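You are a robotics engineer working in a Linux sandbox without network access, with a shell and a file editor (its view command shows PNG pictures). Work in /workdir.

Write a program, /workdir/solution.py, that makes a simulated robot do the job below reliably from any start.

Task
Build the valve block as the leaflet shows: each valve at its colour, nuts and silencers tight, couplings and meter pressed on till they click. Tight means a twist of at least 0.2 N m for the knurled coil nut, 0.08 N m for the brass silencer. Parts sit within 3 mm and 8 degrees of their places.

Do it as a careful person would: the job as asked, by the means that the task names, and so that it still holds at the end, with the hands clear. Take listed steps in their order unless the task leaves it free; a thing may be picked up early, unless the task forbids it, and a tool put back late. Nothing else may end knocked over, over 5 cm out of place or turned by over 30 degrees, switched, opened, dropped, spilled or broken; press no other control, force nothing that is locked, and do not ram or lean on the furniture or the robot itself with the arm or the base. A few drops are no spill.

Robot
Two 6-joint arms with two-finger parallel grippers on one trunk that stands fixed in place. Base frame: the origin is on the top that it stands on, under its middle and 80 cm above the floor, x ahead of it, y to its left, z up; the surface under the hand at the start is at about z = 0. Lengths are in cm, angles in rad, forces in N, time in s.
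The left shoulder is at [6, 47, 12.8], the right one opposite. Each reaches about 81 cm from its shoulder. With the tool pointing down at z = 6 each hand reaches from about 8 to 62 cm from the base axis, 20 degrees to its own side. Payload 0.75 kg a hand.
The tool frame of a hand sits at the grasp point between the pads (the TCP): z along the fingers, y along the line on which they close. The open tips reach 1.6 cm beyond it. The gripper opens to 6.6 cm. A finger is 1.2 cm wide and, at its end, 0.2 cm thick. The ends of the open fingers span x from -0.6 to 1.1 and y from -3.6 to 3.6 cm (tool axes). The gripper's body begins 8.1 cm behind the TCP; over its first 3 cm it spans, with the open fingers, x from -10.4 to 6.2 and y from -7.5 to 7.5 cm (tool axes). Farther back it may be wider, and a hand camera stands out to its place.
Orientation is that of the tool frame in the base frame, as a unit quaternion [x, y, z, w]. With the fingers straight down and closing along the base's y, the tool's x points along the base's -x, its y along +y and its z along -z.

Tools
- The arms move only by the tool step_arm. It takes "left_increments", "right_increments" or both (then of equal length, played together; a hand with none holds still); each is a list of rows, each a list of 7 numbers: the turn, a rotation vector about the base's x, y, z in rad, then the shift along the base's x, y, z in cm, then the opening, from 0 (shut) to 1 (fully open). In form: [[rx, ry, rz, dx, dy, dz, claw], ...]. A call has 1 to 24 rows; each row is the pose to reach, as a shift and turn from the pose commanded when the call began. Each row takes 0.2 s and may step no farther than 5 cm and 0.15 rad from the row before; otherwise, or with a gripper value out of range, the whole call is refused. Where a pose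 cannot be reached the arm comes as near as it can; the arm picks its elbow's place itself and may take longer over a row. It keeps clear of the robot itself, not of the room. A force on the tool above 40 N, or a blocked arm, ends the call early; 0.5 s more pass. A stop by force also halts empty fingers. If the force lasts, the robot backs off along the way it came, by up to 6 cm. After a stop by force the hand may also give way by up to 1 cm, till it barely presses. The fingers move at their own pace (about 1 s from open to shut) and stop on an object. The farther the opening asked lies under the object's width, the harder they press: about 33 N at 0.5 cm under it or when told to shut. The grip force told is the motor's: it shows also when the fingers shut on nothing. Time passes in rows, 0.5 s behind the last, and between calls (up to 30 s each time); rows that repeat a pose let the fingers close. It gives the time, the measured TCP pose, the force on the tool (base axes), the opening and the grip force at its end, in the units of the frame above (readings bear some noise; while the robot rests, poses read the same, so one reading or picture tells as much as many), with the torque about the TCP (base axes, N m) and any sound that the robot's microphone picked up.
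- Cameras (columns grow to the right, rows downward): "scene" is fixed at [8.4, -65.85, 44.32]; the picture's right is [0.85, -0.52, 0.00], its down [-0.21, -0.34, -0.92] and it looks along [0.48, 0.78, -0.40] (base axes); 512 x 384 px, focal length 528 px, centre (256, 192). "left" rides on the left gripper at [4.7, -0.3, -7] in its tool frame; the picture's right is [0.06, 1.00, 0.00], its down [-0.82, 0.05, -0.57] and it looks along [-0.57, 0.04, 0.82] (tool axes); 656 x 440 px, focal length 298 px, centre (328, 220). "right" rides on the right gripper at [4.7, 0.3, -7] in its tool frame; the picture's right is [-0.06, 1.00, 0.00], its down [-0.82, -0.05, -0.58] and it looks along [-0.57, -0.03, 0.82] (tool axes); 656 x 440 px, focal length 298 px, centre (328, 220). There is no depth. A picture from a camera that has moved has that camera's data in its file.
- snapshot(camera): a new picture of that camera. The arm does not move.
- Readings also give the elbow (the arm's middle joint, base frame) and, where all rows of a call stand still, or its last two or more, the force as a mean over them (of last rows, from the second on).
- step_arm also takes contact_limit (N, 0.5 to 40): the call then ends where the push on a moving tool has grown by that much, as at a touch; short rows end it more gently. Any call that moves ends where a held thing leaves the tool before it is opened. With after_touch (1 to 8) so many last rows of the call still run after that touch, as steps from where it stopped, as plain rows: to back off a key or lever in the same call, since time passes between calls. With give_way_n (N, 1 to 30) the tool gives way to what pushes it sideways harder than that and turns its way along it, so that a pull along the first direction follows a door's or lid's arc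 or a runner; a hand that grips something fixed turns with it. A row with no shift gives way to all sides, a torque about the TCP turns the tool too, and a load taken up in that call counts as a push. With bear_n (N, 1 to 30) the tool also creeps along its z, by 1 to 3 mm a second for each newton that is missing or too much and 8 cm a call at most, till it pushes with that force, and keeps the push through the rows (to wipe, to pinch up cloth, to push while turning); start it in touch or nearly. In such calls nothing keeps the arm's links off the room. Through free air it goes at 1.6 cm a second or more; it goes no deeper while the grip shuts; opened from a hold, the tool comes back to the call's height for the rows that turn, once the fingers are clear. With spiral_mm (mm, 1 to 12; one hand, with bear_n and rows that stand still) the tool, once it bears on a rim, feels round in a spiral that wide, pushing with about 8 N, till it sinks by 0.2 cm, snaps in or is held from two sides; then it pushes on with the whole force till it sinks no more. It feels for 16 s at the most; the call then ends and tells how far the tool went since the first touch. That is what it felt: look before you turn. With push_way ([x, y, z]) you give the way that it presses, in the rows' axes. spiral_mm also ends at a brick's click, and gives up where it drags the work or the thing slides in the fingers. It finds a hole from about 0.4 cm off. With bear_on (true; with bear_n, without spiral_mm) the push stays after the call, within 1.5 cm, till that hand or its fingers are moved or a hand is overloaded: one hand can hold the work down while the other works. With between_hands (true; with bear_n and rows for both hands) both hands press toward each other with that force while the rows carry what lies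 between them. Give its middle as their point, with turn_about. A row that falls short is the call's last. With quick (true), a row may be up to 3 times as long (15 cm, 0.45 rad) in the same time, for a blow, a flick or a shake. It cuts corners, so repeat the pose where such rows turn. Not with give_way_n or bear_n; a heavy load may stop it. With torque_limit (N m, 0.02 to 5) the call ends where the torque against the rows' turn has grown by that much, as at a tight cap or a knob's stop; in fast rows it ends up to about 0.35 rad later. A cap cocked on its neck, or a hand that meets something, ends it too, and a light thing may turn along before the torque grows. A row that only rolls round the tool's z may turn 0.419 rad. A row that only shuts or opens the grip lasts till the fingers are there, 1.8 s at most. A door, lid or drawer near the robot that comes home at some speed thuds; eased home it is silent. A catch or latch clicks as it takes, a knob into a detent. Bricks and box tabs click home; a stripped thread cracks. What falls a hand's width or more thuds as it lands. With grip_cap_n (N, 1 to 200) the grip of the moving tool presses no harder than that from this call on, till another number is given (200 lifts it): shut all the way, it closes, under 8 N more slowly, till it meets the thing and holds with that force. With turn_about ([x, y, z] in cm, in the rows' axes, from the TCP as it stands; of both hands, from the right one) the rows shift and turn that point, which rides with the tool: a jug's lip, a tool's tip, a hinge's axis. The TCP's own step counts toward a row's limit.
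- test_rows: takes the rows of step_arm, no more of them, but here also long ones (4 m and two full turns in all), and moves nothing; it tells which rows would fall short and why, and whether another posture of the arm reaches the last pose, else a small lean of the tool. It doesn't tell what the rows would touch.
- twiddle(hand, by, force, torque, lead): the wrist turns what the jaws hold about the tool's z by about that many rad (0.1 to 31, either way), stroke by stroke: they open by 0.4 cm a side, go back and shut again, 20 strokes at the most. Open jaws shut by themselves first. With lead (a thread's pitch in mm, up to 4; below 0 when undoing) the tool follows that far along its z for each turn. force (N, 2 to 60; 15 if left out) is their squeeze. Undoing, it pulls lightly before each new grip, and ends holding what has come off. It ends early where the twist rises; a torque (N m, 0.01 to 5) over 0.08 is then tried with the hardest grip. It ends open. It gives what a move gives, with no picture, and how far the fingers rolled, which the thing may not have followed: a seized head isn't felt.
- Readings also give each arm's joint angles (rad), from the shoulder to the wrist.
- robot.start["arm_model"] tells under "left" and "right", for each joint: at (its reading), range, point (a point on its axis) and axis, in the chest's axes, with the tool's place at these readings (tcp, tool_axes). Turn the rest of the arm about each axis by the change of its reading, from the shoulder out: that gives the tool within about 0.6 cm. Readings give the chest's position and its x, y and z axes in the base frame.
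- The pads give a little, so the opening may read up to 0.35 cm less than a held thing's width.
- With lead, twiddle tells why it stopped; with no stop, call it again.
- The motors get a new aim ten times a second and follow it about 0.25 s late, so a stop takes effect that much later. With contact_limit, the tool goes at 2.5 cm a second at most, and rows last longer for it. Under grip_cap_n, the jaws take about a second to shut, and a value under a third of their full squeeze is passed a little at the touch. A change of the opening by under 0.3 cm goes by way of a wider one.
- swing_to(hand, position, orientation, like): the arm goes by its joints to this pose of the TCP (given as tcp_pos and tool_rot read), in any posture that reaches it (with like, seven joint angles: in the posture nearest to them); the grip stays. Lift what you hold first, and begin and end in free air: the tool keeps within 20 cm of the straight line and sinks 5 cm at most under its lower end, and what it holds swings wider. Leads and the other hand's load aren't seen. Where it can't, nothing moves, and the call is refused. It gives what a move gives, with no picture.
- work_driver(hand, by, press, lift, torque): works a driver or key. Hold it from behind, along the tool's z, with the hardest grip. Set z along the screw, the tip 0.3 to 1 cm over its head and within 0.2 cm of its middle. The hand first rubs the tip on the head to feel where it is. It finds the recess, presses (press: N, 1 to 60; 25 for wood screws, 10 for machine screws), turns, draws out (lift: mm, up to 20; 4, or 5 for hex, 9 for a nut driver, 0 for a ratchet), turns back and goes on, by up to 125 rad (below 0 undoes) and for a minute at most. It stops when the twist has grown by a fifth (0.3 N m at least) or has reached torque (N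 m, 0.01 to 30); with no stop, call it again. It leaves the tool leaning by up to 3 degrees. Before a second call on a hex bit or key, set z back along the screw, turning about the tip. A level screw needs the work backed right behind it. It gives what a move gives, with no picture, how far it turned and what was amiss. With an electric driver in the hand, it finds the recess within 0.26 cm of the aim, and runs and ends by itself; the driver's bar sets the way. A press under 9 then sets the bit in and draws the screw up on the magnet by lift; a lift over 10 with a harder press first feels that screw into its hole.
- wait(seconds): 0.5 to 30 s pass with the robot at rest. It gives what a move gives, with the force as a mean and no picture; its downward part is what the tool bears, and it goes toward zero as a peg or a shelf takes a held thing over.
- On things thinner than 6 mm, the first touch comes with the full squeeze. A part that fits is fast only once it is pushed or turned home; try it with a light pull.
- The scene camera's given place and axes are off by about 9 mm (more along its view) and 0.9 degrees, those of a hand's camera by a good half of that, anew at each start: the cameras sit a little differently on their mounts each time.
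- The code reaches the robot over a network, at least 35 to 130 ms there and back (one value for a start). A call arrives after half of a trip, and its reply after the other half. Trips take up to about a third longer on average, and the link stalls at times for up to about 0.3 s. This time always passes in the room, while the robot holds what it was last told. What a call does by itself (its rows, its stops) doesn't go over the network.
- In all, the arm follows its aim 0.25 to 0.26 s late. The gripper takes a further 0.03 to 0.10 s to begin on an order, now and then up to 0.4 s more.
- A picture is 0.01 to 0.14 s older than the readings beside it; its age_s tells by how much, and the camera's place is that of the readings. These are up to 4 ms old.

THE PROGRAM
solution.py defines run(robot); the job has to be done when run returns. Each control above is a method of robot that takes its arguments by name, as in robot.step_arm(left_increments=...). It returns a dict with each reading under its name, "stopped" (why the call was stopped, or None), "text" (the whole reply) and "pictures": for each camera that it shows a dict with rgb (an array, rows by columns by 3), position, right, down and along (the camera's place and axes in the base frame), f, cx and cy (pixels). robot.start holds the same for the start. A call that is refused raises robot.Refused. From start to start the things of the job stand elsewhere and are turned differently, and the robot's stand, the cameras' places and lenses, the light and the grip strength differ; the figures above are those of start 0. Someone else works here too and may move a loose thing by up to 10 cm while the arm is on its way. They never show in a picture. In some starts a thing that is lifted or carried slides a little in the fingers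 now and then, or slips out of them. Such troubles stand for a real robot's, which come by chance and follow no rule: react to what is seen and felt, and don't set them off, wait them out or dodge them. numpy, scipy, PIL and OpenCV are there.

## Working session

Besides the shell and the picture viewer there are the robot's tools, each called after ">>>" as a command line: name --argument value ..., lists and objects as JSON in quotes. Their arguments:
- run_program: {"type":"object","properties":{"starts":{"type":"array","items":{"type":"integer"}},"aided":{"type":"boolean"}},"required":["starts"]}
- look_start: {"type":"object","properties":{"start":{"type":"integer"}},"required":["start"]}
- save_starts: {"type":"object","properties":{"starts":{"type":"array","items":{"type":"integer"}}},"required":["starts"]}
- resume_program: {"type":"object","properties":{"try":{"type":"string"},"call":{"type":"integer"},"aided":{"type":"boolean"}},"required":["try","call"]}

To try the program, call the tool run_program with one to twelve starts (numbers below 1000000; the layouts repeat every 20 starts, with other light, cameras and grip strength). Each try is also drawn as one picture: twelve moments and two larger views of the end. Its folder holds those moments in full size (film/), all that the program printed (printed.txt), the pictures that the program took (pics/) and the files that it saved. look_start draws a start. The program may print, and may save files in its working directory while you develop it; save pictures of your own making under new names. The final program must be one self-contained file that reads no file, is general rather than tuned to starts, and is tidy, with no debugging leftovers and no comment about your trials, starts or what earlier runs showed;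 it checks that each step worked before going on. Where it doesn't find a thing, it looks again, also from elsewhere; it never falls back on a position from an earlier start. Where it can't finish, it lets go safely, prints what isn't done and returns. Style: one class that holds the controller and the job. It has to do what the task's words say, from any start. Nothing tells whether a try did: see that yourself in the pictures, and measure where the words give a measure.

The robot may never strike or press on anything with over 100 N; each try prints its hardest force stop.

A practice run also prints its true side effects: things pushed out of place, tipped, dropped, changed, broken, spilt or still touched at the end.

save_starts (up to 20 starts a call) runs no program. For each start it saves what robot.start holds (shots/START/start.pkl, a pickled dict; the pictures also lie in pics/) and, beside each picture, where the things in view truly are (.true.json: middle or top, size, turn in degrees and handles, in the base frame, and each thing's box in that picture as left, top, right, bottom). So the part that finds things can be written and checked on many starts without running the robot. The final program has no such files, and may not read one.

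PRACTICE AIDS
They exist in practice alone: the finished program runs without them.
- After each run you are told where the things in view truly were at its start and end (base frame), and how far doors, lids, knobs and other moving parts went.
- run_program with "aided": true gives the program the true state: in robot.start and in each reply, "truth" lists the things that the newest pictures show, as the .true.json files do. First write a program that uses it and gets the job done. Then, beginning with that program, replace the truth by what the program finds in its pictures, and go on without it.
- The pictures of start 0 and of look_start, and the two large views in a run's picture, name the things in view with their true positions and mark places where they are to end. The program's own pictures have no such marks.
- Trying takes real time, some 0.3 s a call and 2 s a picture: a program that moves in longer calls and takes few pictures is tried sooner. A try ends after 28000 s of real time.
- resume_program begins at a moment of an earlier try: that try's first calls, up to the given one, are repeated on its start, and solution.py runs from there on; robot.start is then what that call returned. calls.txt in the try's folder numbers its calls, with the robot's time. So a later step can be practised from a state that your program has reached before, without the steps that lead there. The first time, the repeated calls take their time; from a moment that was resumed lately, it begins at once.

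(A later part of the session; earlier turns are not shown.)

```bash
    def play(self, hand, aims, **options):
        """Commands these joint angles row by row; tells whether all rows ran."""
        for first in range(0, len(aims), 24):
            part = aims[first:first + 24]
            start = forward(hand.arm, hand.aim)[0]
            hand.slack, hand.aim = hand.slack + part[-1] - hand.aim, part[-1]
            if not self.step(hand, [twist(start, forward(hand.arm, aim)[0]) for aim in part], **options):
                return False
        return True

'''+s[j:]
i=s.index('    # ------------------------------------------------------------ seeing')
s=s[:i]+'''    def reading_for(self, hand, tool):
        angles = self.angles_for(hand, tool)
        if angles is None:
            raise Setback("the hand can't take the pose")
        return angles

    def settle(self, hand, tool, across=0.15, along=0.15, tries=4):
        """Corrects the hand's pose till it is near enough; tells whether it got there."""
        goal = self.reading_for(hand, tool)
        for left in range(tries, -1, -1):
            error = twist(self.tool(hand), tool)
            if norm(error[3:5]) < across and abs(error[5]) < along and norm(error[:3]) < 1.2 * DEG:
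                return True
            change = goal - hand.angles
            if not left or not self.move(hand, hand.angles + np.where(np.abs(change) > 0.1 * DEG, 0.8 * change, 0)):
                return False

    def drawn_in(self, hand, tool):
        """The nearest pose toward the shoulder that the hand takes with ease."""
        for _ in range(60):
            wrist = self.base[:3, :3] @ wrist_offset(hand.arm, inv(self.base) @ tool)
            if norm(wrist) < EASY_REACH:
                break
            tool = at(*-0.3 * wrist[:2] / norm(wrist[:2])) @ tool
        return tool

    @staticmethod
    def lowest(hand, tool):
        points = gripper(FULL_OPENING).points
        if hand.held:
            points = np.vstack([points, apply(hand.held.pose, hand.held.kind.corners)])
        return apply(tool, points)[:, 2].min()

    def overhead(self, hand, tool):
        return self.drawn_in(hand, raised(tool, max(0, CLEAR - self.lowest(hand, tool))))

    def lift(self, hand, height):
        """Takes the hand straight up."""
        tool, steps = self.tool(hand), np.linspace(0, height, int(height / 2.5) + 2)[1:]
        goals = [self.angles_for(hand, raised(tool, step)) for step in steps if step > 1.2]
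        self.move(hand, self.shouldered(hand, hand.angles, 1.0), *(goal for goal in goals if goal is not None), pace=2)

    def travel(self, hand, tool):
        """Goes up, across and down to a pose, with the other hand out of the way."""
        for other in self.hands:
            if other is not hand and not other.parked:
                self.park(other)
        hand.parked = False
        self.cross_to(hand, tool)

    def cross_to(self, hand, tool):
        now, goals = self.tool(hand), [self.reading_for(hand, tool)]
        span = twist(now, tool)
        if norm(span[3:5]) > 2 or norm(span[:3]) > 20 * DEG:
            up, over = (self.reading_for(hand, self.overhead(hand, end)) for end in (now, tool))
            halfway = (up + over) / 2
            sag = CLEAR - self.lowest(hand, self.tool(hand, halfway))
            goals = [up, *([self.shouldered(hand, halfway, sag + 0.5)] if sag > 0.5 else []), over, *goals]
        distinct = [goal for goal, after in zip(goals, goals[1:]) if min(norm(goal - after), norm(goal - hand.angles)) > 0.01]
        if not self.move(hand, *distinct, goals[-1]):
            raise Setback("the arm was stopped on its way")

    def park(self, hand):
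        self.cross_to(hand, self.base @ pointing((22, 38 * hand.side, 25)))
        hand.parked = True

    def set_fingers(self, hand, opening, rows=1):
        hand.opening = min(opening, FULL_OPENING)
        self.step(hand, np.zeros((rows, 6)))

    def bear(self, hand, force, rows=np.zeros((8, 6)), **options):
        """Pushes the hand along its fingers with a force."""
        self.step(hand, rows, bear_n=force, **options)
        hand.aim, hand.slack = hand.angles, np.zeros(6)

    def roll(self, hand, to, pace, **options):
        """Turns the last joint alone to a reading, by pace rad a row; tells whether it got there."""
        change = np.eye(6)[5] * (to - hand.aim[5])
        shares = np.linspace(0, 1, int(abs(change[5]) / pace) + 2)[1:]
        return self.play(hand, [hand.aim + share * change for share in shares], **options)

'''+s[i:]
i=s.index('    def sight_manifold')
s=s[:i]+'''    def sight_manifold(self, view, search=False):
        """Corrects a view's pose by the manifold in it; tells whether that could be seen."""
        block = None
        if view.hand.sightings:
            found = fit([(view, inv(view.camera), view.hidden)], self.scene, np.eye(4), [1 * DEG] * 3 + [0.5] * 3,
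                        (12, 6, 3, 2))
            if found.score > 0.55 and found.count > 120:
                block = found.pose
        if block is None and search:
            block = find_manifold(view, inv(self.base) @ view.camera, self.scene)
            if block is not None:
                if not any(hand.sightings for hand in self.hands):
                    self.base = inv(at(*block[:3, 3], yaw_of(block)))
                    self.frame_view(view)
                block = self.base @ block
        if block is None:
            return False
        view.tool, view.camera = inv(block) @ view.tool, inv(block) @ view.camera
        return True

    def follow_manifold(self, view, search=False):
        """Shifts the job's frame to where a view shows the manifold, which stands loose on the mat."""
        expected = view.tool
        if not self.sight_manifold(view, search):
            return False
        turn = twist(expected, view.tool)[2]
        self.base = at(*view.tool[:3, 3], turn) @ at(*-expected[:3, 3]) @ self.base
        return True

    def survey(self, hand, stations):
        views = []
        for x, y, pitch in stations:
            self.travel(hand, self.drawn_in(hand, self.base @ pointing((x, y * hand.side, 23), 0, pitch * DEG)))
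            views.append(self.look(hand))
        return views

    def view_of(self, hand, point, yaw, pitch, roll, distance):
        """A picture with a point in its middle; the angles are in degrees and mirrored for the right hand."""
        tool = pointing((0, 0, 0), yaw * hand.side * DEG, pitch * DEG, roll * hand.side * DEG)
        tool = at(*point - apply(tool, np.array([4.7, 0, -7]) + np.array([-0.2, 0, 0.98]) * distance)) @ tool
        self.travel(hand, self.overhead(hand, raised(tool, max(0, 13.5 - tool[2, 3]))))
        return self.look(hand)

    def add_sighting(self, view):
        self.frame_view(view)
        if self.sight_manifold(view, search=True):
            view.hand.sightings.append((view.angles, view.tool))
            self.calibrate_arms()
            view.greys = colours_at(view, [(x, y, 0) for x in (-5.5, -3.5, -1.5, 2.4) for y in (-9, -3, 3, 9)])

    def calibrate(self):
        """Finds the manifold, and by it the errors of the arms and cameras. Gives the views that it took."""
        views = []
        for stations in SURVEYS:
            for hand in self.hands:
                fresh = self.survey(hand, stations)
                views += fresh
                self.calibrate_camera(hand, [view for view in views if view.hand is hand])
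                for view in fresh[::-1]:
                    self.add_sighting(view)
            if any(hand.sightings for hand in self.hands):
                break
        else:
            raise Setback("the manifold isn't in sight")
        for hand in self.hands[::-1]:
            enough = len(hand.sightings) + 5
            for stance in CALIBRATION:
                if len(hand.sightings) < enough:
                    views.append(self.view_of(hand, (-2, 0, 0), *stance))
                    self.add_sighting(views[-1])
            if len(hand.sightings) < 3:
                raise Setback(f"the {hand.name} camera doesn't show the manifold")
            greys = np.vstack([view.greys for view in views if view.hand is hand])
            greys = greys[greys.max(1) < 235]
            hand.white = np.median(greys / greys.mean(1, keepdims=True), 0)
        self.bench = inv(self.base)
        return views
'''
s=s.replace("hand=hand, angles=hand.angles, width=self.width(hand))","hand=hand, angles=hand.angles, width=self.width(hand), greys=np.zeros((0, 3)))")
s=s.replace('''        best = max(fits, key=lambda found: found.score)
        hand.camera = inv(best.pose) @ hand.mount
        return best.score > 0.8
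''','''        hand.camera = inv(max(fits, key=lambda found: found.score).pose) @ hand.mount
''')
open(p,'w').write(s)
p='/workdir/src/e_find.py'; s=open(p).read()
s=s.replace('''def likeness(''','''def in_sight(view, points):
    """The pixels of those points that a view shows."""
    seen = apply(inv(view.camera), points)
    pixels = project(view, seen).round().astype(int)
    pixels = pixels[(seen[:, 2] > 1) & np.all((pixels >= 0) & (pixels < view.image.shape[1::-1]), 1)]
    return pixels[~view.hidden[pixels[:, 1], pixels[:, 0]]]


def colours_at(view, points):
    columns, rows = in_sight(view, points).T
    return view.image[rows, columns]


def likeness(''')
open(p,'w').write(s)
E
cat > src/g_stock.py <<'E'

    # ------------------------------------------------------------ the loose parts

    def levels_at(self, point):
        """The heights on which a part at this place may rest."""
        levels, on_bench = [], apply(inv(self.base @ self.bench), point)
        for surface in (BLOCK, RACK, MAT, BOARD, TABLE):
            distance = outside(surface, point if surface is BLOCK else on_bench)
            if distance < 1:
                levels.append(surface[4])
            if distance < -1.9:
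                return levels

    def middle_of(self, part):
        return apply(self.base @ part.place, part.kind.middle)

    def is_taken(self, point, parts):
        return any(norm((self.middle_of(part) - point)[:2]) < 0.5 + part.kind.width / 2 for part in parts)

    def sight_part(self, view, kind, near, radius, others=(), thorough=True):
        """The best fit of a kind within a radius of a place, or None."""
        fits = [identify(view, kind, spot, self.levels_at(spot), thorough)
                for spot in spots([view], kind, self.scene, near, [2 * radius + 6] * 2)
                if norm((spot - near)[:2]) < radius and not self.is_taken(spot, others)]
        return max(fits, key=lambda found: found.merit, default=None)

    def part_from(self, kind, found):
        """A loose part from its fit. One that nearly stands upright is taken to stand."""
        frame = found.pose
        if kind is COIL or kind is GASKET:
            frame = max(frame, frame @ pose((np.pi, 0, 0), 2 * kind.middle), key=lambda either: either[2, 2])
        stands = tilt_of(frame) < 6 * DEG
        if stands:
            frame = at(*apply(frame, kind.middle)[:2], found.level, 0 if kind is METER else yaw_of(frame))
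        return SimpleNamespace(kind=kind, place=inv(self.base) @ frame, level=found.level, stands=stands, merit=found.merit)

    def clear_views(self, views, spot):
        """The views that show a spot whole, the nearest first."""
        bodies = [shape.planes for shape in self.scene if shape.planes is not None]
        views = [view for view in views if len(in_sight(view, spot + ring(1.7, 0, corners=8))) == 8
                 and not any(behind(planes, view.camera[:3, 3], spot[None])[0] for planes in bodies)]
        return sorted(views, key=lambda view: norm(view.camera[:3, 3] - spot) ** 2 / (view.camera[2, 3] - spot[2]))

    def missing(self, kind):
        return sum(seat.kind is kind for seat in self.seats) - sum(part.kind is kind for part in self.loose)

    def take_stock(self, views):
        """Lists the loose parts that the views show."""
        for view in views:
            self.frame_view(view)
        self.loose = []
        kinds = {seat.kind.name: seat.kind for seat in self.seats}.values()
        area = apply(self.base, (35, 0, 0)), (58, 112)
        candidates = [(kind, spot, self.clear_views(views, spot)) for kind in kinds
                      for spot in spots(views, kind, self.scene, *area)
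                      if not self.is_taken(spot, [other for other in self.ruled_out if other.kind is kind])]
        for rank, thorough, least in ((0, False, 0.6), (0, True, 0.52), (1, True, 0.52), (2, True, 0.35)):
            fits = [(kind, self.sight_part(view, kind, spot, 1.8, thorough=thorough)) for kind, spot, clear in candidates
                    if self.missing(kind) and not self.is_taken(spot, self.loose)
                    for view in (clear[rank:rank + 1] if least > 0.5 else clear[:rank + 1])]
            parts = [self.part_from(kind, found) for kind, found in fits if found and found.merit > least]
            for part in sorted(parts, key=lambda part: -part.merit):
                if self.missing(part.kind) and not self.is_taken(self.middle_of(part), self.loose):
                    self.loose.append(part)

    def search(self, kind):
        """Looks over the bench, and then from other places, till no part of a kind is missing."""
        views = []
        for stations in SURVEYS:
            for hand in sorted(self.hands, key=lambda hand: hand.parked):
                hand.opening = FULL_OPENING
                views += self.survey(hand, stations)
            self.take_stock(views)
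            if not self.missing(kind):
                return

    def choose(self, seat):
        """The loose part that is handiest for a seat."""
        if self.missing(seat.kind):
            self.search(seat.kind)
        shoulders = [apply(self.base, hand.arm.points[1]) for hand in self.hands_for(seat)]
        parts = [part for part in self.loose if part.kind is seat.kind]
        if not parts:
            raise Setback("it isn't in sight")
        return min(parts, key=lambda part: (part.level != BLOCK[4], norm(shoulders - self.middle_of(part), axis=1).min()))

    def look_again(self, hand, part):
        """Fixes a part's pose from close by, or from above if it has been moved."""
        others = [other for other in self.loose if other is not part]
        middle = self.middle_of(part)
        found = self.sight_part(self.look(hand), part.kind, middle, 2.8, others)
        for yaw in (0, -60):
            if not found or found.merit < 0.42:
                hand.opening = FULL_OPENING
                found = self.sight_part(self.view_of(hand, middle, yaw, 10, 0, 26), part.kind, middle, 13, others)
        if not found or found.merit < 0.42:
            self.ruled_out.append(part)
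            self.loose = others
            raise Setback("it is no longer where it was seen")
        vars(part).update(vars(self.part_from(part.kind, found)))

    # ------------------------------------------------------------ planning

    def obstacles(self, near, without=None):
        """The manifold and the loose parts round a place, as one solid."""
        model = self.scene + [shape for part in self.loose if part is not without
                              for shape in placed(part.kind.model, self.base @ part.place)]
        return solid([shape for shape in model if shape is model[0] or norm((shape.points.mean(0) - near)[:2]) < 17])

    def ground(self):
        return solid(placed([box(*surface, -9) for surface in (MAT, BOARD, TABLE)], self.base @ self.bench))

    def strain(self, hand, tool):
        """A cost that grows toward the end of the arm's reach and with an unusual yaw of the hand."""
        distance = stretch(hand.arm, inv(self.base) @ tool)
        yaw = np.arctan2(-tool[0, 1], tool[1, 1])
        return 0.15 * max(0, distance - 55) + 0.25 * abs(wrapped(yaw + 0.3 * hand.side)) if distance < REACH else np.inf

    @staticmethod
    def crowding(room):
        """A cost for the room that is left beside the hand."""
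        return 4 * max(0, 0.9 - room) ** 2 if room > -0.1 else np.inf

    @staticmethod
    def grip_on(kind, spin=0.0, pitch=0.0):
        """The tool's pose in the axes of a part that it holds. A threaded part is held on the wrist's axis."""
        ahead = 0.05 if kind.torque else 0.3
        return pointing(UP * (kind.tips + TIPS - PADS), spin, pitch) @ at(-ahead, 0, -PADS)

    def hands_for(self, seat):
        """The hands that reach a seat."""
        tool = inv(self.base) @ at(*seat.place[:2], seat.peg + 0.6) @ self.grip_on(seat.kind)
        hands = sorted(self.hands, key=lambda hand: stretch(hand.arm, tool))
        return hands[:1] + [hand for hand in hands[1:] if stretch(hand.arm, tool) < max(EASY_REACH, stretch(hands[0].arm, tool) + 0.3)]

    def plan_seating(self, hand, seat, grip):
        """The cost of putting a part on its seat with this grip, and the part's pose there."""
        around = solid([shape for shape in self.scene if norm((shape.points.mean(0) - seat.place)[:2]) > 2])
        spin = np.arctan2(-grip[0, 1], grip[1, 1])
        best = np.inf, None
        for yaw in [0] if seat.kind.keyed else np.array([0, 30, -30, 60, -60, 90, -90]) * DEG - spin:
            goal = at(*seat.place, yaw)
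            tool, hover = goal @ grip, at(*seat.place[:2], seat.peg + 0.4, yaw) @ grip
            cost = 0.5 * abs(wrapped(yaw + spin))
            if cost < best[0] and self.angles_for(hand, hover) is not None and self.angles_for(hand, tool) is not None:
                cost += self.crowding(gap(gripper(seat.kind.width + 1), raised(tool, 0.9 - min(0.9, seat.kind.tips)), around) + 0.3)
                best = min(best, (cost, goal), key=lambda option: option[0])
        return best

    def plan_grip(self, part, seat):
        """The best hand and grip for a loose part, and whether that grip takes it straight to its seat."""
        kind, frame, able = part.kind, self.base @ part.place, self.hands_for(seat)
        level_spin = 0 if part.stands else np.arctan2(frame[2, 1], frame[2, 0])
        spins = np.arange(0, 360, 15) * DEG + level_spin if kind.round else np.arange(4) * np.pi / 2
        options = []
        for spin, pitch in product(spins, np.arange(-150, 151, 10)):
            grip = self.grip_on(kind, spin, pitch * DEG)
            tool, lengthwise = frame @ grip, not kind.round and abs(np.sin(spin)) > 0.5
            if tool[2, 2] > -np.cos(48 * DEG) or abs(tool[2, 1]) > np.sin(26 * DEG):
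                continue
            for hand in self.hands:
                direct = part.stands and pitch == 0 and not lengthwise and any(hand is other for other in able)
                cost = self.strain(hand, tool @ at(z=-STANDOFF)) + self.strain(hand, tool) + 2 * abs(tool[2, 1])
                cost += (0 if direct else 3) + 0.04 * abs(pitch) + 0.6 * (pitch < 0) + 3 * lengthwise
                if not hand.parked and norm(self.tool(hand)[:3, 3] - tool[:3, 3]) < 10:
                    cost += min(0.6, norm(twist(self.tool(hand), tool)[:3]))
                options.append(SimpleNamespace(cost=cost, hand=hand, grip=grip, direct=direct,
                                               width=kind.width + 1.1 * lengthwise))
        around, ground = self.obstacles(frame[:3, 3], part), self.ground()
        best, seatings = SimpleNamespace(cost=np.inf), {}
        for plan in sorted(options, key=lambda option: option.cost):
            if plan.cost >= best.cost:
                break
            plan.opening = min(plan.width + 2, FULL_OPENING)
            shape = gripper(plan.opening)
            too_deep = max(0, 0.05 - gap(shape, frame @ plan.grip, ground))
            plan.grip = plan.grip @ at(z=-too_deep)
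            tool = frame @ plan.grip
            if too_deep > 0.45 or gap(shape, tool, ground) < -0.05:
                continue
            plan.cost += self.crowding(gap(shape, tool, around)) + 2 * too_deep
            if plan.cost >= best.cost or any(self.angles_for(plan.hand, tool @ at(z=-back)) is None for back in (0, STANDOFF)):
                continue
            if plan.direct:
                key = (plan.hand.name, kind.keyed and plan.grip.tobytes())
                if key not in seatings:
                    seatings[key] = self.plan_seating(plan.hand, seat, plan.grip)[0]
                plan.direct = seatings[key] < np.inf
                plan.cost += min(seatings[key], 3)
            if plan.cost < best.cost:
                best = plan
        if best.cost == np.inf:
            raise Setback("no hand can get at it")
        return best

    def free_spots(self, kind, margin):
        """Places on the mat, or else on the table, where a part can be put down, each with a cost."""
        x, y = np.mgrid[-19:14:0.5, -28:28.1:1.5].reshape(2, -1)
        on_bench = np.c_[x, y, np.where(x < BOARD[0], TABLE[4], MAT[4])]
        points = apply(self.base @ self.bench, on_bench)
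        edge = np.where(x < BOARD[0], outside(BOARD, on_bench) - 2.5, -outside(MAT, on_bench))
        block = np.minimum(outside(BLOCK, points), outside(RACK, on_bench)) - kind.width / 2
        others = np.min([np.full(len(x), 9.0)] + [norm((points - self.middle_of(part))[:, :2], axis=1) - part.kind.width / 2
                                                  for part in self.loose + self.ruled_out], 0) - kind.width / 2
        costs = 2 * (x < BOARD[0]) + 0.7 * sum((want + margin - room).clip(0) for want, room in ((2, edge), (1.2, block), (3, others)))
        usable = (edge > 1.3) & (block > 0.8) & (others > 1.2) & (apply(inv(self.base), points)[:, 0] > 14)
        return points[usable], costs[usable]

    def plan_rest(self, hand, seat):
        """The pose in which to put the held part down: upright if that can be, and in reach for its seat."""
        kind, held, taker = hand.held.kind, hand.held.pose, self.hands_for(seat)[0]
        lean = np.arctan2(-held[0, 2], -held[2, 2])
        pitches = {np.clip(lean, low * DEG, high * DEG) for low, high in ((-36, 53), (-30, 47), (-20, 35), (-8, 20))}
        stances = [(pitch, 2 * abs(lean - pitch) / kind.steady) for pitch in pitches if abs(lean - pitch) <= kind.steady]
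        stances += [(pitch, 12) for pitch in lean + np.array([-1, 1]) * np.pi / 2 if -38 * DEG < pitch < 54 * DEG]
        points, costs = self.free_spots(kind, 0 if abs(lean) < 45 * DEG else 1.2)
        for other, height in ((taker, 9), (hand, 7)):
            reaches = norm(apply(inv(self.base), points) + UP * (height - WRIST[2]) - other.arm.points[1], axis=1)
            costs = costs + 0.08 * (reaches - 50).clip(0) + 1.5 * (reaches - EASY_REACH).clip(0)
        spread = [index for rank, index in enumerate(np.argsort(costs)[:240]) if rank < 6 or rank % 8 == 0]
        options = []
        for (pitch, effort), yaw in product(stances, np.arange(-180, 180, 15) * DEG):
            turn = pointing((0, 0, 0), yaw, pitch) @ held
            turn = at(*-turn[:2, 3], -foot_of(kind, turn)) @ turn
            for index in spread:
                frame = at(*points[index]) @ turn
                cost = costs[index] + effort + self.strain(hand, raised(frame @ inv(held), 4))
                options.append((cost + 2 * kind.keyed * abs(yaw_of(frame)), frame))
        ground, shape, best = self.ground(), gripper(round(hand.held.width + 1.6, 1)), (np.inf, None)
        for cost, frame in sorted(options, key=lambda option: option[0]):
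            if cost >= best[0]:
                break
            tool = frame @ inv(held)
            if gap(shape, tool, ground) > -0.3 and all(self.angles_for(hand, raised(tool, up)) is not None for up in (0, 4)):
                around = self.obstacles(frame[:3, 3])
                cost += self.crowding(min(gap(shape, tool, around), gap(kind.solid, frame, around) + 0.2))
                best = min(best, (cost, frame), key=lambda option: option[0])
        if best[1] is None:
            raise Setback("there is no free spot for it")
        return best[1]
E
cat > src/h_work.py <<'E'

    # ------------------------------------------------------------ taking and putting down

    def close_in(self, hand, kind, frame, level, grip, width):
        """Centres the open fingers on a part by eye, shuts them and checks the hold."""
        tool = frame @ grip
        for last in (False, False, True):
            self.settle(hand, tool)
            view = self.look(hand)
            found = max((fit_resting(view, kind, frame @ at(yaw=spin * DEG), level, (14, 8, 4, 3, 2)) for spin in kind.spins),
                        key=lambda found: found.score)
            if found.score < 0.33:
                raise Setback("it isn't between the fingers")
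            middle = apply(found.pose, kind.middle)
            turn = 0 if kind.round else twist(frame, found.pose)[2]
            shift = at(*middle, turn) @ at(*-apply(frame, kind.middle))
            frame, tool = shift @ frame, shift @ tool
            miss = twist(np.eye(4), inv(view.tool) @ tool)
            if last or np.all(np.abs(miss[2:]) < [5 * DEG, 0.16 if kind.torque else 0.3, 0.35, 0.25]):
                break
        if np.any(np.abs(miss[3:]) > [0.6, 0.9, 0.5]):
            raise Setback("the fingers don't get round it")
        self.set_fingers(hand, 0)
        if not -0.5 < self.width(hand) - width < 0.3:
            self.set_fingers(hand, width + 2)
            raise Setback("the fingers didn't get hold of it")
        spin = twist(np.eye(4), inv(frame) @ found.pose)[2] if len(kind.spins) > 1 else 0
        return SimpleNamespace(kind=kind, pose=at(miss[3], 0, miss[5]) @ inv(grip) @ at(yaw=spin), width=self.width(hand))

    def pick(self, seat):
        """Picks up a part for a seat. Gives the hand, and whether the part can go straight there."""
        self.base[2, 3] = inv(self.bench)[2, 3]
        part = self.choose(seat)
        for looks in range(4):
            plan = self.plan_grip(part, seat)
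            hand, frame = plan.hand, self.base @ part.place
            standoff = frame @ plan.grip @ at(z=-STANDOFF)
            way = twist(self.tool(hand), standoff)
            hand.opening = plan.opening
            if looks and norm(way[3:]) < 2.5 and norm(way[:3]) < 20 * DEG:
                break
            self.travel(hand, standoff)
            self.look_again(hand, part)
        else:
            raise Setback("the pictures don't agree on how it lies")
        tool = frame @ plan.grip
        self.move(hand, self.reading_for(hand, tool @ at(z=-2.6)), pace=1.5)
        self.settle(hand, tool @ at(z=-2.6), 0.25, 0.5, 2)
        self.move(hand, self.reading_for(hand, tool), pace=1)
        hand.held = self.close_in(hand, part.kind, frame, part.level, plan.grip, plan.width)
        self.loose = [other for other in self.loose if other is not part]
        self.lift(hand, 4.5)
        return hand, plan.direct

    def check_hold(self, hand, view):
        """Sees whether the held part has slid across the pads, along the fingers, or turned between them."""
        kind, held, fixed = hand.held.kind, hand.held.pose, 0.002
        spin = 0.02 if not kind.round or len(kind.spins) > 1 else fixed / 4
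        sight, axes = [(view, inv(hand.camera), view.hidden)], pose(held[:3, :3].T, kind.middle)
        guesses = [(0.0, fixed / 4, 0.3, fixed, 0), (0.03, fixed / 4, fixed, 0.3, 0), (0.03, fixed / 4, fixed, 0.3, 0.45),
                   (0.08, 0.1, 0.3, 0.3, 0.2)]
        fits = [(doubt, fit(sight, kind.model, held, [fixed / 4, turn, spin, across, 0.1, along], (14, 8, 4, 3, 2),
                            raised(held, start), axes)) for doubt, turn, across, along, start in guesses]
        _, found = max(fits, key=lambda option: option[1].score - option[0])
        if found.score > 0.35:
            hand.held.pose = found.pose

    def watch(self, hand, search=False):
        """Measures the held part and the manifold in one picture; gives that, and whether it showed the manifold."""
        view = self.look(hand)
        self.check_hold(hand, view)
        view.hidden = view.hidden | silhouette(view, hand.held.kind.model, inv(hand.camera) @ hand.held.pose, 4)
        return view, self.follow_manifold(view, search)

    def release(self, hand, height=STANDOFF):
        hand.held = None
        self.set_fingers(hand, self.width(hand) + 1.5, rows=3)
        self.lift(hand, height)

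    def put_down(self, hand, seat):
        """Puts the held part on a free spot, for the other hand or for a better grip."""
        kind = hand.held.kind
        for _ in range(4):
            frame = self.plan_rest(hand, seat)
            level = foot_of(kind, frame)
            self.travel(hand, self.drawn_in(hand, raised(frame @ inv(hand.held.pose) @ at(-2), 7)))
            spot = SimpleNamespace(kind=kind, place=inv(self.base) @ frame, level=level, stands=True, merit=1)
            view, _ = self.watch(hand)
            if norm((self.base @ spot.place - frame)[:2, 3]) > 1.5:
                continue
            area = np.vstack([ring(radius, level, *frame[:2, 3]) for radius in np.linspace(0.3, kind.width / 2 + 0.3, 5)])
            pixels = in_sight(view, area[outside(BLOCK, area) > 0.8])
            if len(pixels) < 10 or likeness(view, "bench", pixels[None]).mean() > 0.8:
                break
            self.ruled_out.append(spot)
        else:
            raise Setback("there is no free spot for it")
        turn = pose(frame[:3, :3])
        tool = at(*frame[:2, 3], level - foot_of(kind, turn)) @ turn @ inv(hand.held.pose)
        self.move(hand, self.reading_for(hand, raised(tool, 3.5)), self.reading_for(hand, raised(tool, 1.3)), pace=2)
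        self.settle(hand, raised(tool, 1.3), 0.2, 0.4, 2)
        self.move(hand, self.reading_for(hand, tool), pace=0.6)
        if self.tool(hand)[2, 3] > tool[2, 3] + 0.15:
            self.settle(hand, tool, 0.5, 0.15, 2)
        spot.stands = tilt_of(frame) < 60 * DEG
        spot.place = inv(self.base) @ (at(*frame[:2, 3], level, yaw_of(frame)) if spot.stands else frame)
        self.loose.append(spot)
        self.release(hand)

    # ------------------------------------------------------------ fitting

    def held_pose(self, hand):
        return self.tool(hand) @ hand.held.pose

    def refind_manifold(self, hand):
        """Looks for the manifold from farther off, as it has been moved."""
        for stance in ((0, 15, 0, 30), (-50, 15, 0, 32), (0, 25, -20, 36)):
            view = self.view_of(hand, (-2, 0, 0), *stance)
            if self.follow_manifold(view, search=True):
                return
        raise Setback("the manifold isn't in sight")

    def align(self, hand, goal):
        """Brings the held part to a pose over the manifold, by eye."""
        for _ in range(4):
            self.settle(hand, goal @ inv(hand.held.pose), 0.1, 0.25, 3)
            self.watch(hand)
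            if norm((self.held_pose(hand) - goal)[:2, 3]) < 0.12:
                return

    def start_on_peg(self, hand, seat):
        """Carries the held part to its peg and feels it on; tells whether that worked."""
        for _ in range(3):
            goal = self.plan_seating(hand, seat, inv(hand.held.pose))[1]
            if goal is None:
                return False
            hover = raised(goal, seat.peg + 0.4 - seat.place[2])
            self.travel(hand, self.overhead(hand, hover @ inv(hand.held.pose)))
            before = self.tool(hand)
            if not self.watch(hand, search=True)[1]:
                self.refind_manifold(hand)
            elif norm((self.tool(hand) - before)[:3, 3]) < 1.5:
                break
        self.clicked = False
        for spiral in (3, 5, 5) if seat.kind.torque else (4, 6, 6):
            if hand.held.pose[2, 2] > -np.cos(6 * DEG):
                return False
            tool = hover @ inv(hand.held.pose)
            self.move(hand, self.reading_for(hand, self.drawn_in(hand, raised(tool, 1.5))), pace=2.5)
            self.move(hand, self.reading_for(hand, raised(tool, 0.2)), pace=1)
            self.align(hand, hover)
            self.bear(hand, 6, np.zeros((2, 6)), spiral_mm=spiral)
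            self.watch(hand)
            foot = self.held_pose(hand)[:3, 3]
            if self.clicked or foot[2] < seat.peg - 0.22 and norm(foot[:2] - seat.place[:2]) < 0.45:
                return True
            if not self.move(hand, self.shouldered(hand, hand.angles, 1.2), pace=0.4, contact_limit=11) and seat.kind.torque:
                return True
            self.lift(hand, max(0.5, seat.peg + 0.6 - self.held_pose(hand)[2, 3]))
        return False

    def slide_home(self, hand, seat):
        """Slides the held part down its stud, and wiggles it over the dowel where it catches."""
        for wiggle in (0, 0, 4, 8):
            frame = self.held_pose(hand)
            height, yaw = frame[2, 3] - seat.place[2], 0 if seat.kind.keyed else yaw_of(frame)
            if height < 0.3:
                break
            if height > 1.3 and not wiggle:
                tool = at(*seat.place, yaw) @ inv(hand.held.pose)
                self.move(hand, *(self.reading_for(hand, raised(tool, up)) for up in np.linspace(height, 0.2, 4)[1:]), pace=0.6)
            else:
                turns = wiggle * DEG * np.sin(np.arange(12) * np.pi / 5).clip(-1, 1) * (np.arange(12) < 10)
                self.bear(hand, 5, np.outer(turns + yaw - yaw_of(frame), np.eye(6)[2]))
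            self.watch(hand)
        return True

    def press_home(self, hand, seat):
        """Presses the held part on, ever harder, till it clicks."""
        for force in (10, 13, 16):
            if not self.clicked:
                self.bear(hand, force)
        return self.clicked

    def regrip(self, hand, seat, frame, yaw):
        """Takes hold of a part that is on its peg, from above it."""
        kind = seat.kind
        grip = self.grip_on(kind, yaw - yaw_of(frame))
        if self.tool(hand)[2, 3] > (frame @ grip)[2, 3] + 1.2:
            self.settle(hand, raised(frame @ grip, 1.8), 0.25, 0.5, 3)
            self.move(hand, self.reading_for(hand, frame @ grip), pace=1)
        hand.held = self.close_in(hand, kind, frame, frame[2, 3], grip, kind.width)

    def wind_back(self, hand, seat, height):
        """Lets go of a threaded part, rolls the wrist back and takes hold again."""
        hand.held = None
        self.set_fingers(hand, seat.kind.width + 1.4)
        if seat.place[2] < 1:
            self.lift(hand, 2.5)
        self.roll(hand, -STROKE, 0.4)
        tool = self.tool(hand)
        self.regrip(hand, seat, at(*seat.place[:2], height), np.arctan2(-tool[0, 1], tool[1, 1]))

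    def tighten(self, hand, needed, idle):
        """Turns on in small steps while the torque grows; gives the most that it bore beyond the idle torque."""
        most = 0.0
        for _ in range(9):
            if most > 1.25 * needed + 0.02 or hand.aim[5] > STROKE + 0.05:
                break
            self.roll(hand, hand.aim[5] + 0.04 + 0.25 * needed, 0.03)
            most = max(most, self.twisting(hand) - idle)
        return most

    def screw_home(self, hand, seat):
        """Screws the held part down stroke by stroke; tells whether it is tight."""
        kind, idle, height = seat.kind, 0.04, self.held_pose(hand)[2, 3]
        height = np.clip(height, seat.place[2], seat.peg - 0.44)
        for _ in range(16):
            start = hand.angles[5]
            pace = 0.3 if height > seat.place[2] + 0.25 else 0.15
            if not self.roll(hand, STROKE, pace, torque_limit=0.03 + 0.6 * kind.torque):
                torque = self.tighten(hand, kind.torque, idle)
                if torque >= kind.torque * 1.05:
                    print(f"   {torque:.2f} N m")
                    return True
            height = max(seat.place[2], height - kind.pitch * (hand.angles[5] - start) / (2 * np.pi))
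            self.wind_back(hand, seat, height)
        return False

    def inspect(self, hand, seat):
        """From above a seat, the pose in which a part sits on its peg; None where there is none."""
        kind, view = seat.kind, self.look(hand)
        clear, hidden = view.hidden, silhouette(view, kind.model, inv(view.camera) @ at(*seat.place), 6)
        view.hidden = clear | hidden
        self.follow_manifold(view)
        spin = 0.05 if not kind.round or len(kind.spins) > 1 else 0.0005
        heights = np.arange(seat.place[2], seat.peg - 0.2, 0.5)
        fits = [fit([(view, inv(view.camera), clear)], kind.model, at(*seat.place[:2], height, turn * DEG),
                    [0.002, 0.002, spin, 0.006, 0.006, 0.3], (6, 4, 2)) for height in heights for turn in kind.spins]
        found = max(fits, key=lambda found: found.score - 0.01 * found.pose[2, 3])
        return found.pose if found.score > 0.45 and found.pose[2, 3] > seat.place[2] - 0.45 else None

    def return_to(self, seat):
        """Takes a hand over a seat and grips the part that is on its peg; None where there is none."""
        hand = self.hands_for(seat)[0]
        spins = [0, np.pi / 2, -np.pi / 2] if seat.kind is METER else [0]
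        grip = min((self.grip_on(seat.kind, spin) for spin in spins), key=lambda grip: self.plan_seating(hand, seat, grip)[0])
        goal = self.plan_seating(hand, seat, grip)[1]
        if goal is None:
            raise Setback("no hand reaches the seat")
        hand.opening = min(seat.kind.width + 1.4, FULL_OPENING)
        self.travel(hand, self.overhead(hand, goal @ grip))
        frame = self.inspect(hand, seat)
        if frame is None:
            return None
        tool = (frame if seat.kind.keyed else goal) @ grip
        self.move(hand, self.reading_for(hand, at(*frame[:2, 3] - goal[:2, 3], frame[2, 3] - tool[2, 3] + grip[2, 3] + 1.8) @ tool), pace=2)
        self.regrip(hand, seat, frame, np.arctan2(-tool[0, 1], tool[1, 1]))
        return hand

    def bring(self, seat):
        """Gets a loose part onto a seat's peg, putting it down on the way as often as need be."""
        for _ in range(7):
            hand, direct = self.pick(seat)
            if direct and self.start_on_peg(hand, seat):
                return hand
            self.put_down(hand, seat)
        raise Setback("it doesn't go on")

    def fill(self, seat):
        """Fits the part of one seat and checks it; tells whether that was done."""
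        kind = seat.kind
        drive_home = self.screw_home if kind.torque else self.press_home if kind.clicks else self.slide_home
        for attempt in range(7):
            on_peg = False
            try:
                hand = attempt and self.return_to(seat) or self.bring(seat)
                on_peg = True
                fast = drive_home(hand, seat)
                self.release(hand)
                frame = self.inspect(hand, seat)
                if frame is None:
                    raise Setback("it isn't to be seen on its peg")
                if not fast or frame[2, 3] > seat.place[2] + 0.27 or not kind.round and abs(yaw_of(frame)) > 7 * DEG:
                    raise Setback("it isn't home")
                self.scene = self.scene + placed(kind.model, at(*seat.place, yaw_of(frame)), 0.5)
                return True
            except (Setback, self.robot.Refused) as trouble:
                print(f"{kind.name}: {trouble}")
                self.let_go(seat, on_peg)
        return False

    def let_go(self, seat, on_peg):
        """Frees the hands after a setback; a part that is being carried is put down first."""
        for hand in self.hands:
            if hand.held and not on_peg:
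                with suppress(Setback, self.robot.Refused):
                    self.put_down(hand, seat)
            if not hand.parked:
                with suppress(Setback, self.robot.Refused):
                    self.release(hand)

    def run(self):
        try:
            self.take_stock(self.calibrate())
            while self.seats and self.fill(self.seats[0]):
                print(f"{self.seats.pop(0).kind.name} fitted")
        except (Setback, self.robot.Refused) as trouble:
            print(trouble)
        for hand in self.hands:
            with suppress(Setback, self.robot.Refused):
                if not hand.parked:
                    self.park(hand)
        print("Not done: " + ", ".join(seat.kind.name for seat in self.seats) if self.seats else "The valve block is built.")


def run(robot):
    ValveBlockJob(robot).run()
E
sed -i 's/^from functools import cache/from contextlib import suppress\nfrom functools import cache/' src/a_geo.py
cat > dev/h.py <<'E'
"dev helpers: loads the source pieces into one namespace"
import glob,pickle,sys,os,time
_src=os.environ.get('SRC') or '/workdir/dev/all.py'
if not os.environ.get('SRC'):
    _t=''.join(open(f).read() for f in sorted(glob.glob('/workdir/src/*.py')))
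    if not os.path.exists(_src) or open(_src).read()!=_t: open(_src,'w').write(_t)
exec(compile(open(_src).read(),_src,'exec'))
exec(open('/workdir/dev/helpers.py').read())
E
cat > dev/helpers.py <<'E'
sys.path.insert(0,'/workdir/tools')
from mont import mont
np.set_printoptions(precision=2,suppress=True,linewidth=200)
def draw(view,frame,edges,sc=2,im=None,gamma=.7):
    if im is None: im=cv2.resize((255*(np.clip(view.image,0,255)/255.)**gamma).astype(np.uint8),None,fx=sc,fy=sc,interpolation=cv2.INTER_CUBIC)
    for u,e,w in zip(project(view,apply(frame,edges.points)),edges.miss,edges.sharp):
        cv2.circle(im,(int((u[0]+.5)*sc),int((u[1]+.5)*sc)),1,(0,255,0) if abs(e)<.9 and w>.3 else (255,0,255) if w>.3 else (0,120,255),-1)
    return im
def load(run): return pickle.load(open(f'/workdir/runs/{run}/log.pkl','rb'))
def views(run):
    D=load(run); V=[]
    for d in D['views']:
        v=SimpleNamespace(**d); v.image=v.image.astype(np.float32); v.hidden=silhouette(v,fingers(v.width),inv(v.eye),4); V.append(v)
    return D,V
NAMES={'valve gasket':GASKET,'solenoid coil':COIL,'knurled coil nut':NUT,'outlet coupling':COUPLING,'brass silencer':SILENCER,**{k.name:k for k in VALVES.values()}}
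KINDS={k.name:k for k in [*NAMES.values(),METER]}
def wviews(run):
    D,V=views(run); H={}
    for hand in('left','right'):
        G=np.vstack([colours_at(v,np.array([[x,y,0] for x in(-5.5,-3.5,-1.5,2.4) for y in(-9,-3,3,9)])) for v in V[:20] if v.hand==hand]); G=G[G.max(1)<235]
        H[hand]=SimpleNamespace(name=hand,white=np.median(G/G.mean(1,keepdims=True),0))
    for v in V: v.hand=H[v.hand]
    T={}
    for v in V:
        for t in v.truth or []:
            if not any(k[0]==t['name'] and norm(np.array(k[1])-t['centre'])<.8 for k in T): T[t['name'],tuple(t['centre'])]=t
    D['truth']=list(T.values())
    for t in D['truth']: t['c']=apply(D['base'],t['centre']); t['kind']=NAMES.get(t['name'],METER if 'meter' in t['name'] else None)
    return D,V
RUNS=sorted(r.split('/')[-1] for r in glob.glob('/workdir/runs/015_*'))
E
cat > tools/plan.py <<'E'
"dry run of the stock taking and the planners on the recorded surveys"
import sys; sys.path.insert(0,'/workdir/dev')
from h import *
for r in RUNS[int(sys.argv[1]):int(sys.argv[2])]:
    D,V=wviews(r); s=ValveBlockJob(SimpleNamespace(start=D['start'])); s.base=D['base']; s.bench=inv(s.base); s.frame_view=lambda v:None
    for h in s.hands: h.parked=True
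    t0=time.process_time(); s.take_stock(V[:20]); t1=time.process_time(); out=[]
    print(r,inv(s.base)[:2,3],len(s.loose),'parts; min merit',round(min(p.merit for p in s.loose),2),f'{t1-t0:.0f}s')
    while s.seats:
        seat=s.seats[0]; o=seat.kind.name[:4]+':'
        try:
          for n in range(5):
            if s.missing(seat.kind): o+='MISSING'; break
            part=s.choose(seat); p=s.plan_grip(part,seat); h=p.hand; held=inv(p.grip); s.loose=[q for q in s.loose if q is not part]; T=s.base@part.place@p.grip
            lean=np.arctan2(-held[0,2],-held[2,2])/DEG; o+=f" {h.name[0]}{np.arctan2(-T[0,1],T[1,1])/DEG:.0f}"+(f"p{lean:.0f}" if abs(lean)>1 else '')+(f"t{tilt_of(s.base@part.place)/DEG:.0f}" if not part.stands else '')
            if p.direct:
                c,g=s.plan_seating(h,seat,p.grip); T=g@p.grip; y=np.arctan2(-T[0,1],T[1,1])/DEG; o+=(f">{y:.0f}" if abs(y)>1 else '')+(f'({p.cost:.1f})' if p.cost>2 else ''); break
            h.held=SimpleNamespace(kind=seat.kind,pose=held,width=p.width); f=s.plan_rest(h,seat); h.held=None; lv=foot_of(seat.kind,f); st=tilt_of(f)<60*DEG
            o+=f"@{f[0,3]:.1f},{f[1,3]:.0f}"+(f"t{tilt_of(f)/DEG:.0f}" if tilt_of(f)>.02 else '')
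            s.loose.append(SimpleNamespace(kind=seat.kind,place=inv(s.base)@(at(*f[:2,3],lv,yaw_of(f)) if st else f),level=lv,stands=st,merit=1))
        except Setback as e: o+=' !!'+str(e)
        s.scene=s.scene+placed(seat.kind.model,at(*seat.place),.5); s.seats.pop(0); out.append(o)
    print('   ',' | '.join(out),f'{time.process_time()-t1:.0f}s',flush=True)
E
(python tools/plan.py 0 6 > /tmp/p1.txt 2>&1 &); python tools/plan.py 6 12 > /tmp/p2.txt 2>&1; sleep 15; cat /tmp/p1.txt /tmp/p2.txt
```

```text
015_start122 [34.46 -5.1 ] 18 parts; min merit 0.58 13s
    gask: l-0 | gask: l0p10@-9.0,2 r-0 | gask: l-0@-16.5,5 r-0 | blue: l-94(4.5) | red : l-92@-9.0,4 r-0 | yell: l-63t6@-9.0,4 r0 | coil: l-18 | coil: r15 | coil: r2p100t88@12.0,-16t90 r15p80t90@12.0,-16t27 r15 | nut: r18@-8.5,5 l-15 | nut: r12 | nut: r-3 | coup: r17 | coup: r14 | coup: r17 | sile: r23 | sile: r11 | mete: l-15>-15 3s
015_start123 [34.71 10.4 ] 18 parts; min merit 0.58 13s
    gask: l-0 | gask: l0 | gask: l-0 | blue: l-0 | red : l46 | yell: l-72 | coil: l-13 | coil: l-21p20@-5.5,20 l-15 | coil: r19p30@-8.5,-11 l-15 | nut: r45p20@-8.5,-11 l-15 | nut: r17p10@-8.5,-11 l-15 | nut: r-0p60t50@-19.0,-10t7 l-15 | coup: r34@-8.5,-11 l-15 | coup: r15@-8.5,-11 l-15 | coup: r17@-8.5,-11 l-15 | sile: r14 | sile: r21 | mete: l-15>-15 3s
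015_start124 [ 34.8  -10.66] 18 parts; min merit 0.48 13s
    gask: l0p30@-9.0,11t10 r0 | gask: l0p10@-9.0,11 r0 | gask: l-0@-19.0,9 r0 | blue: l-34@-9.0,11 r0 | red : l27@-9.0,11 r0 | yell: l-85@-9.0,11 r0 | coil: r17 | coil: r14 | coil: l-22p20@-8.5,11 r15 | nut: r14 | nut: r16 | nut: r11 | coup: r14 | coup: r16 | coup: r13 | sile: r17 | sile: r11 | mete: l-15>-15 3s
015_start126 [35.39 -9.77] 17 parts; min merit 0.54 18s
    gask: l1p30@-9.0,12 r0 | gask: l0p10@-9.0,12 r0 | gask: l-0@-9.0,12 r15 | blue: l41@-9.0,12 r0 | red : l-2@-9.0,12 r0 | yell: l65@-9.0,12 r0 | coil:MISSING | coil: r15 | coil: l-34p20@-8.5,11 r15 | nut: r16 | nut: r-1t8@12.5,-28 r19 | nut: r14 | coup: r16 | coup: r15 | coup: r17 | sile: r11 | sile: r22 | mete: l-15>-15 3s
015_start128 [29.57  4.86] 18 parts; min merit 0.52 10s
    gask: l-0 | gask: l1 | gask: l0 | blue: l29 | red : l-1 | yell: l-6t17@6.0,8 l-180>180(3.0) | coil: l-30 | coil: r16 | coil: r145p10@-8.5,-7 l-15 | nut: r27p20@-8.5,-7 l-15 | nut: r14t6@12.5,-26 r10 | nut: r13@-8.5,-7 l-15 | coup: r31@-8.5,-7 l-15 | coup: r16 | coup: r19 | sile: r18 | sile: r61 | mete: l-15>-15 4s
015_start130 [ 35.1  -10.14] 18 parts; min merit 0.59 12s
    gask: l0p30@-19.0,9t10 r0 | gask: l1p10@-19.0,9 r0 | gask: l-0@-19.0,9 r0 | blue: l71@-9.0,15 r0 | red : l-56@-9.0,15 r0 | yell: l-61@-9.0,15 r0 | coil: r18 | coil: r2 | coil: r20p30@12.5,-28 r15 | nut: r14 | nut: r-15p20t22@12.5,-17 r12 | nut: r-8p-60t94@12.0,-26t24 r17 | coup: r24 | coup: r14 | coup: r16 | sile: r18 | sile: r14 | mete: l-15>-15 3s
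015_start131 [25.1  -5.35] 18 parts; min merit 0.65 8s
    gask: l1 | gask: l-0@9.0,6 r0 | gask: l0@9.0,6 r0 | blue: l-0 | red : l-172p10@-9.0,5 r0 | yell: l-95@-9.0,5 r0 | coil: l-19 | coil: r20 | coil: r17p10t10@13.5,-10 r24 | nut: r14 | nut: r11 | nut: r12 | coup: r15 | coup: r16 | coup: r14 | sile: r11 | sile: r15 | mete: l-15>-15 3s
015_start132 [25.35 -4.77] 17 parts; min merit 0.59 21s
    gask: l0 | gask: l-0@-8.5,5 r0 | gask: l0@-8.5,5 r0 | blue: l150 | red : l0@-9.0,5 r0 | yell: l-22@-9.0,5 r0 | coil:MISSING | coil: r10p20@13.5,-10 r15 | coil: l-12@-8.5,5 r15 | nut: r10 | nut: r-1p10t50@13.5,-10 r2 | nut: r15 | coup: r15 | coup: r16 | coup: r11 | sile: r19 | sile: r14 | mete: l-15>-15 3s
015_start133 [30.53  0.22] 18 parts; min merit 0.61 15s
    gask: l-0 | gask: l-0@-16.5,1 r0 | gask: l-0 | blue: l-103 | red : l-91@-9.0,-1 r0 | yell: l-26 | coil: l-82t17@-6.0,25 l-14 | coil: r16p20@8.0,-28 r15 | coil: l-17 | nut: r21p10@-8.5,-1 l-15 | nut: r8p70t89@11.0,-27t17 r15 | nut: r19 | coup: r16@-8.5,-1 l-15 | coup: r15 | coup: r14 | sile: r24 | sile: r38 | mete: l-15>-15 3s
015_start135 [35.4   4.83] 18 parts; min merit 0.61 13s
    gask: l-1 | gask: l-0@-19.0,-6 r0 | gask: l0 | blue: l-83 | red : l69@-9.0,-6 r0 | yell: l41 | coil: l-10 | coil: r12 | coil: l-13p40t22@-0.0,26 l-24 | nut: r16@-8.5,-7 l-15 | nut: r16 | nut: r12p60t50@-19.0,-4t7 l-13 | coup: r63@-8.5,-7 l-15 | coup: r25 | coup: r14@-8.5,-7 l0 | sile: r11 | sile: r15 | mete: l-15>-15 3s
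015_start136 [35.11  0.35] 18 parts; min merit 0.53 9s
    gask: l1 | gask: l-0@-19.0,-1 r-0 | gask: l0 | blue: l-172 | red : l-0@-9.0,1 r-0 | yell: l1 | coil: l-18 | coil: l1@-8.5,2 r15 | coil: l-26p20@-1.0,28 l-15 | nut: r48p10@-8.5,-1 l-15 | nut: r15 | nut: r18@-8.5,-1 l-15 | coup: r13@-8.5,-1 l-15 | coup: r15 | coup: r20 | sile: r22 | sile: r16 | mete: l-15>-15 4s
015_start139 [25.1  -5.52] 18 parts; min merit 0.59 7s
    gask: l-1 | gask: l-0@9.0,7 r-0 | gask: l0@9.0,7 r-0 | blue: l-32 | red : l53@-9.0,5 r-0 | yell: l55@-9.0,5 r0 | coil: r14 | coil: r10p20t11@13.5,-9 r19 | coil: l-19p10@-8.5,7 r15 | nut: r14 | nut: r24 | nut: r15 | coup: r11 | coup: r18 | coup: r24 | sile: r13 | sile: r19 | mete: l-15>-15 2s
```

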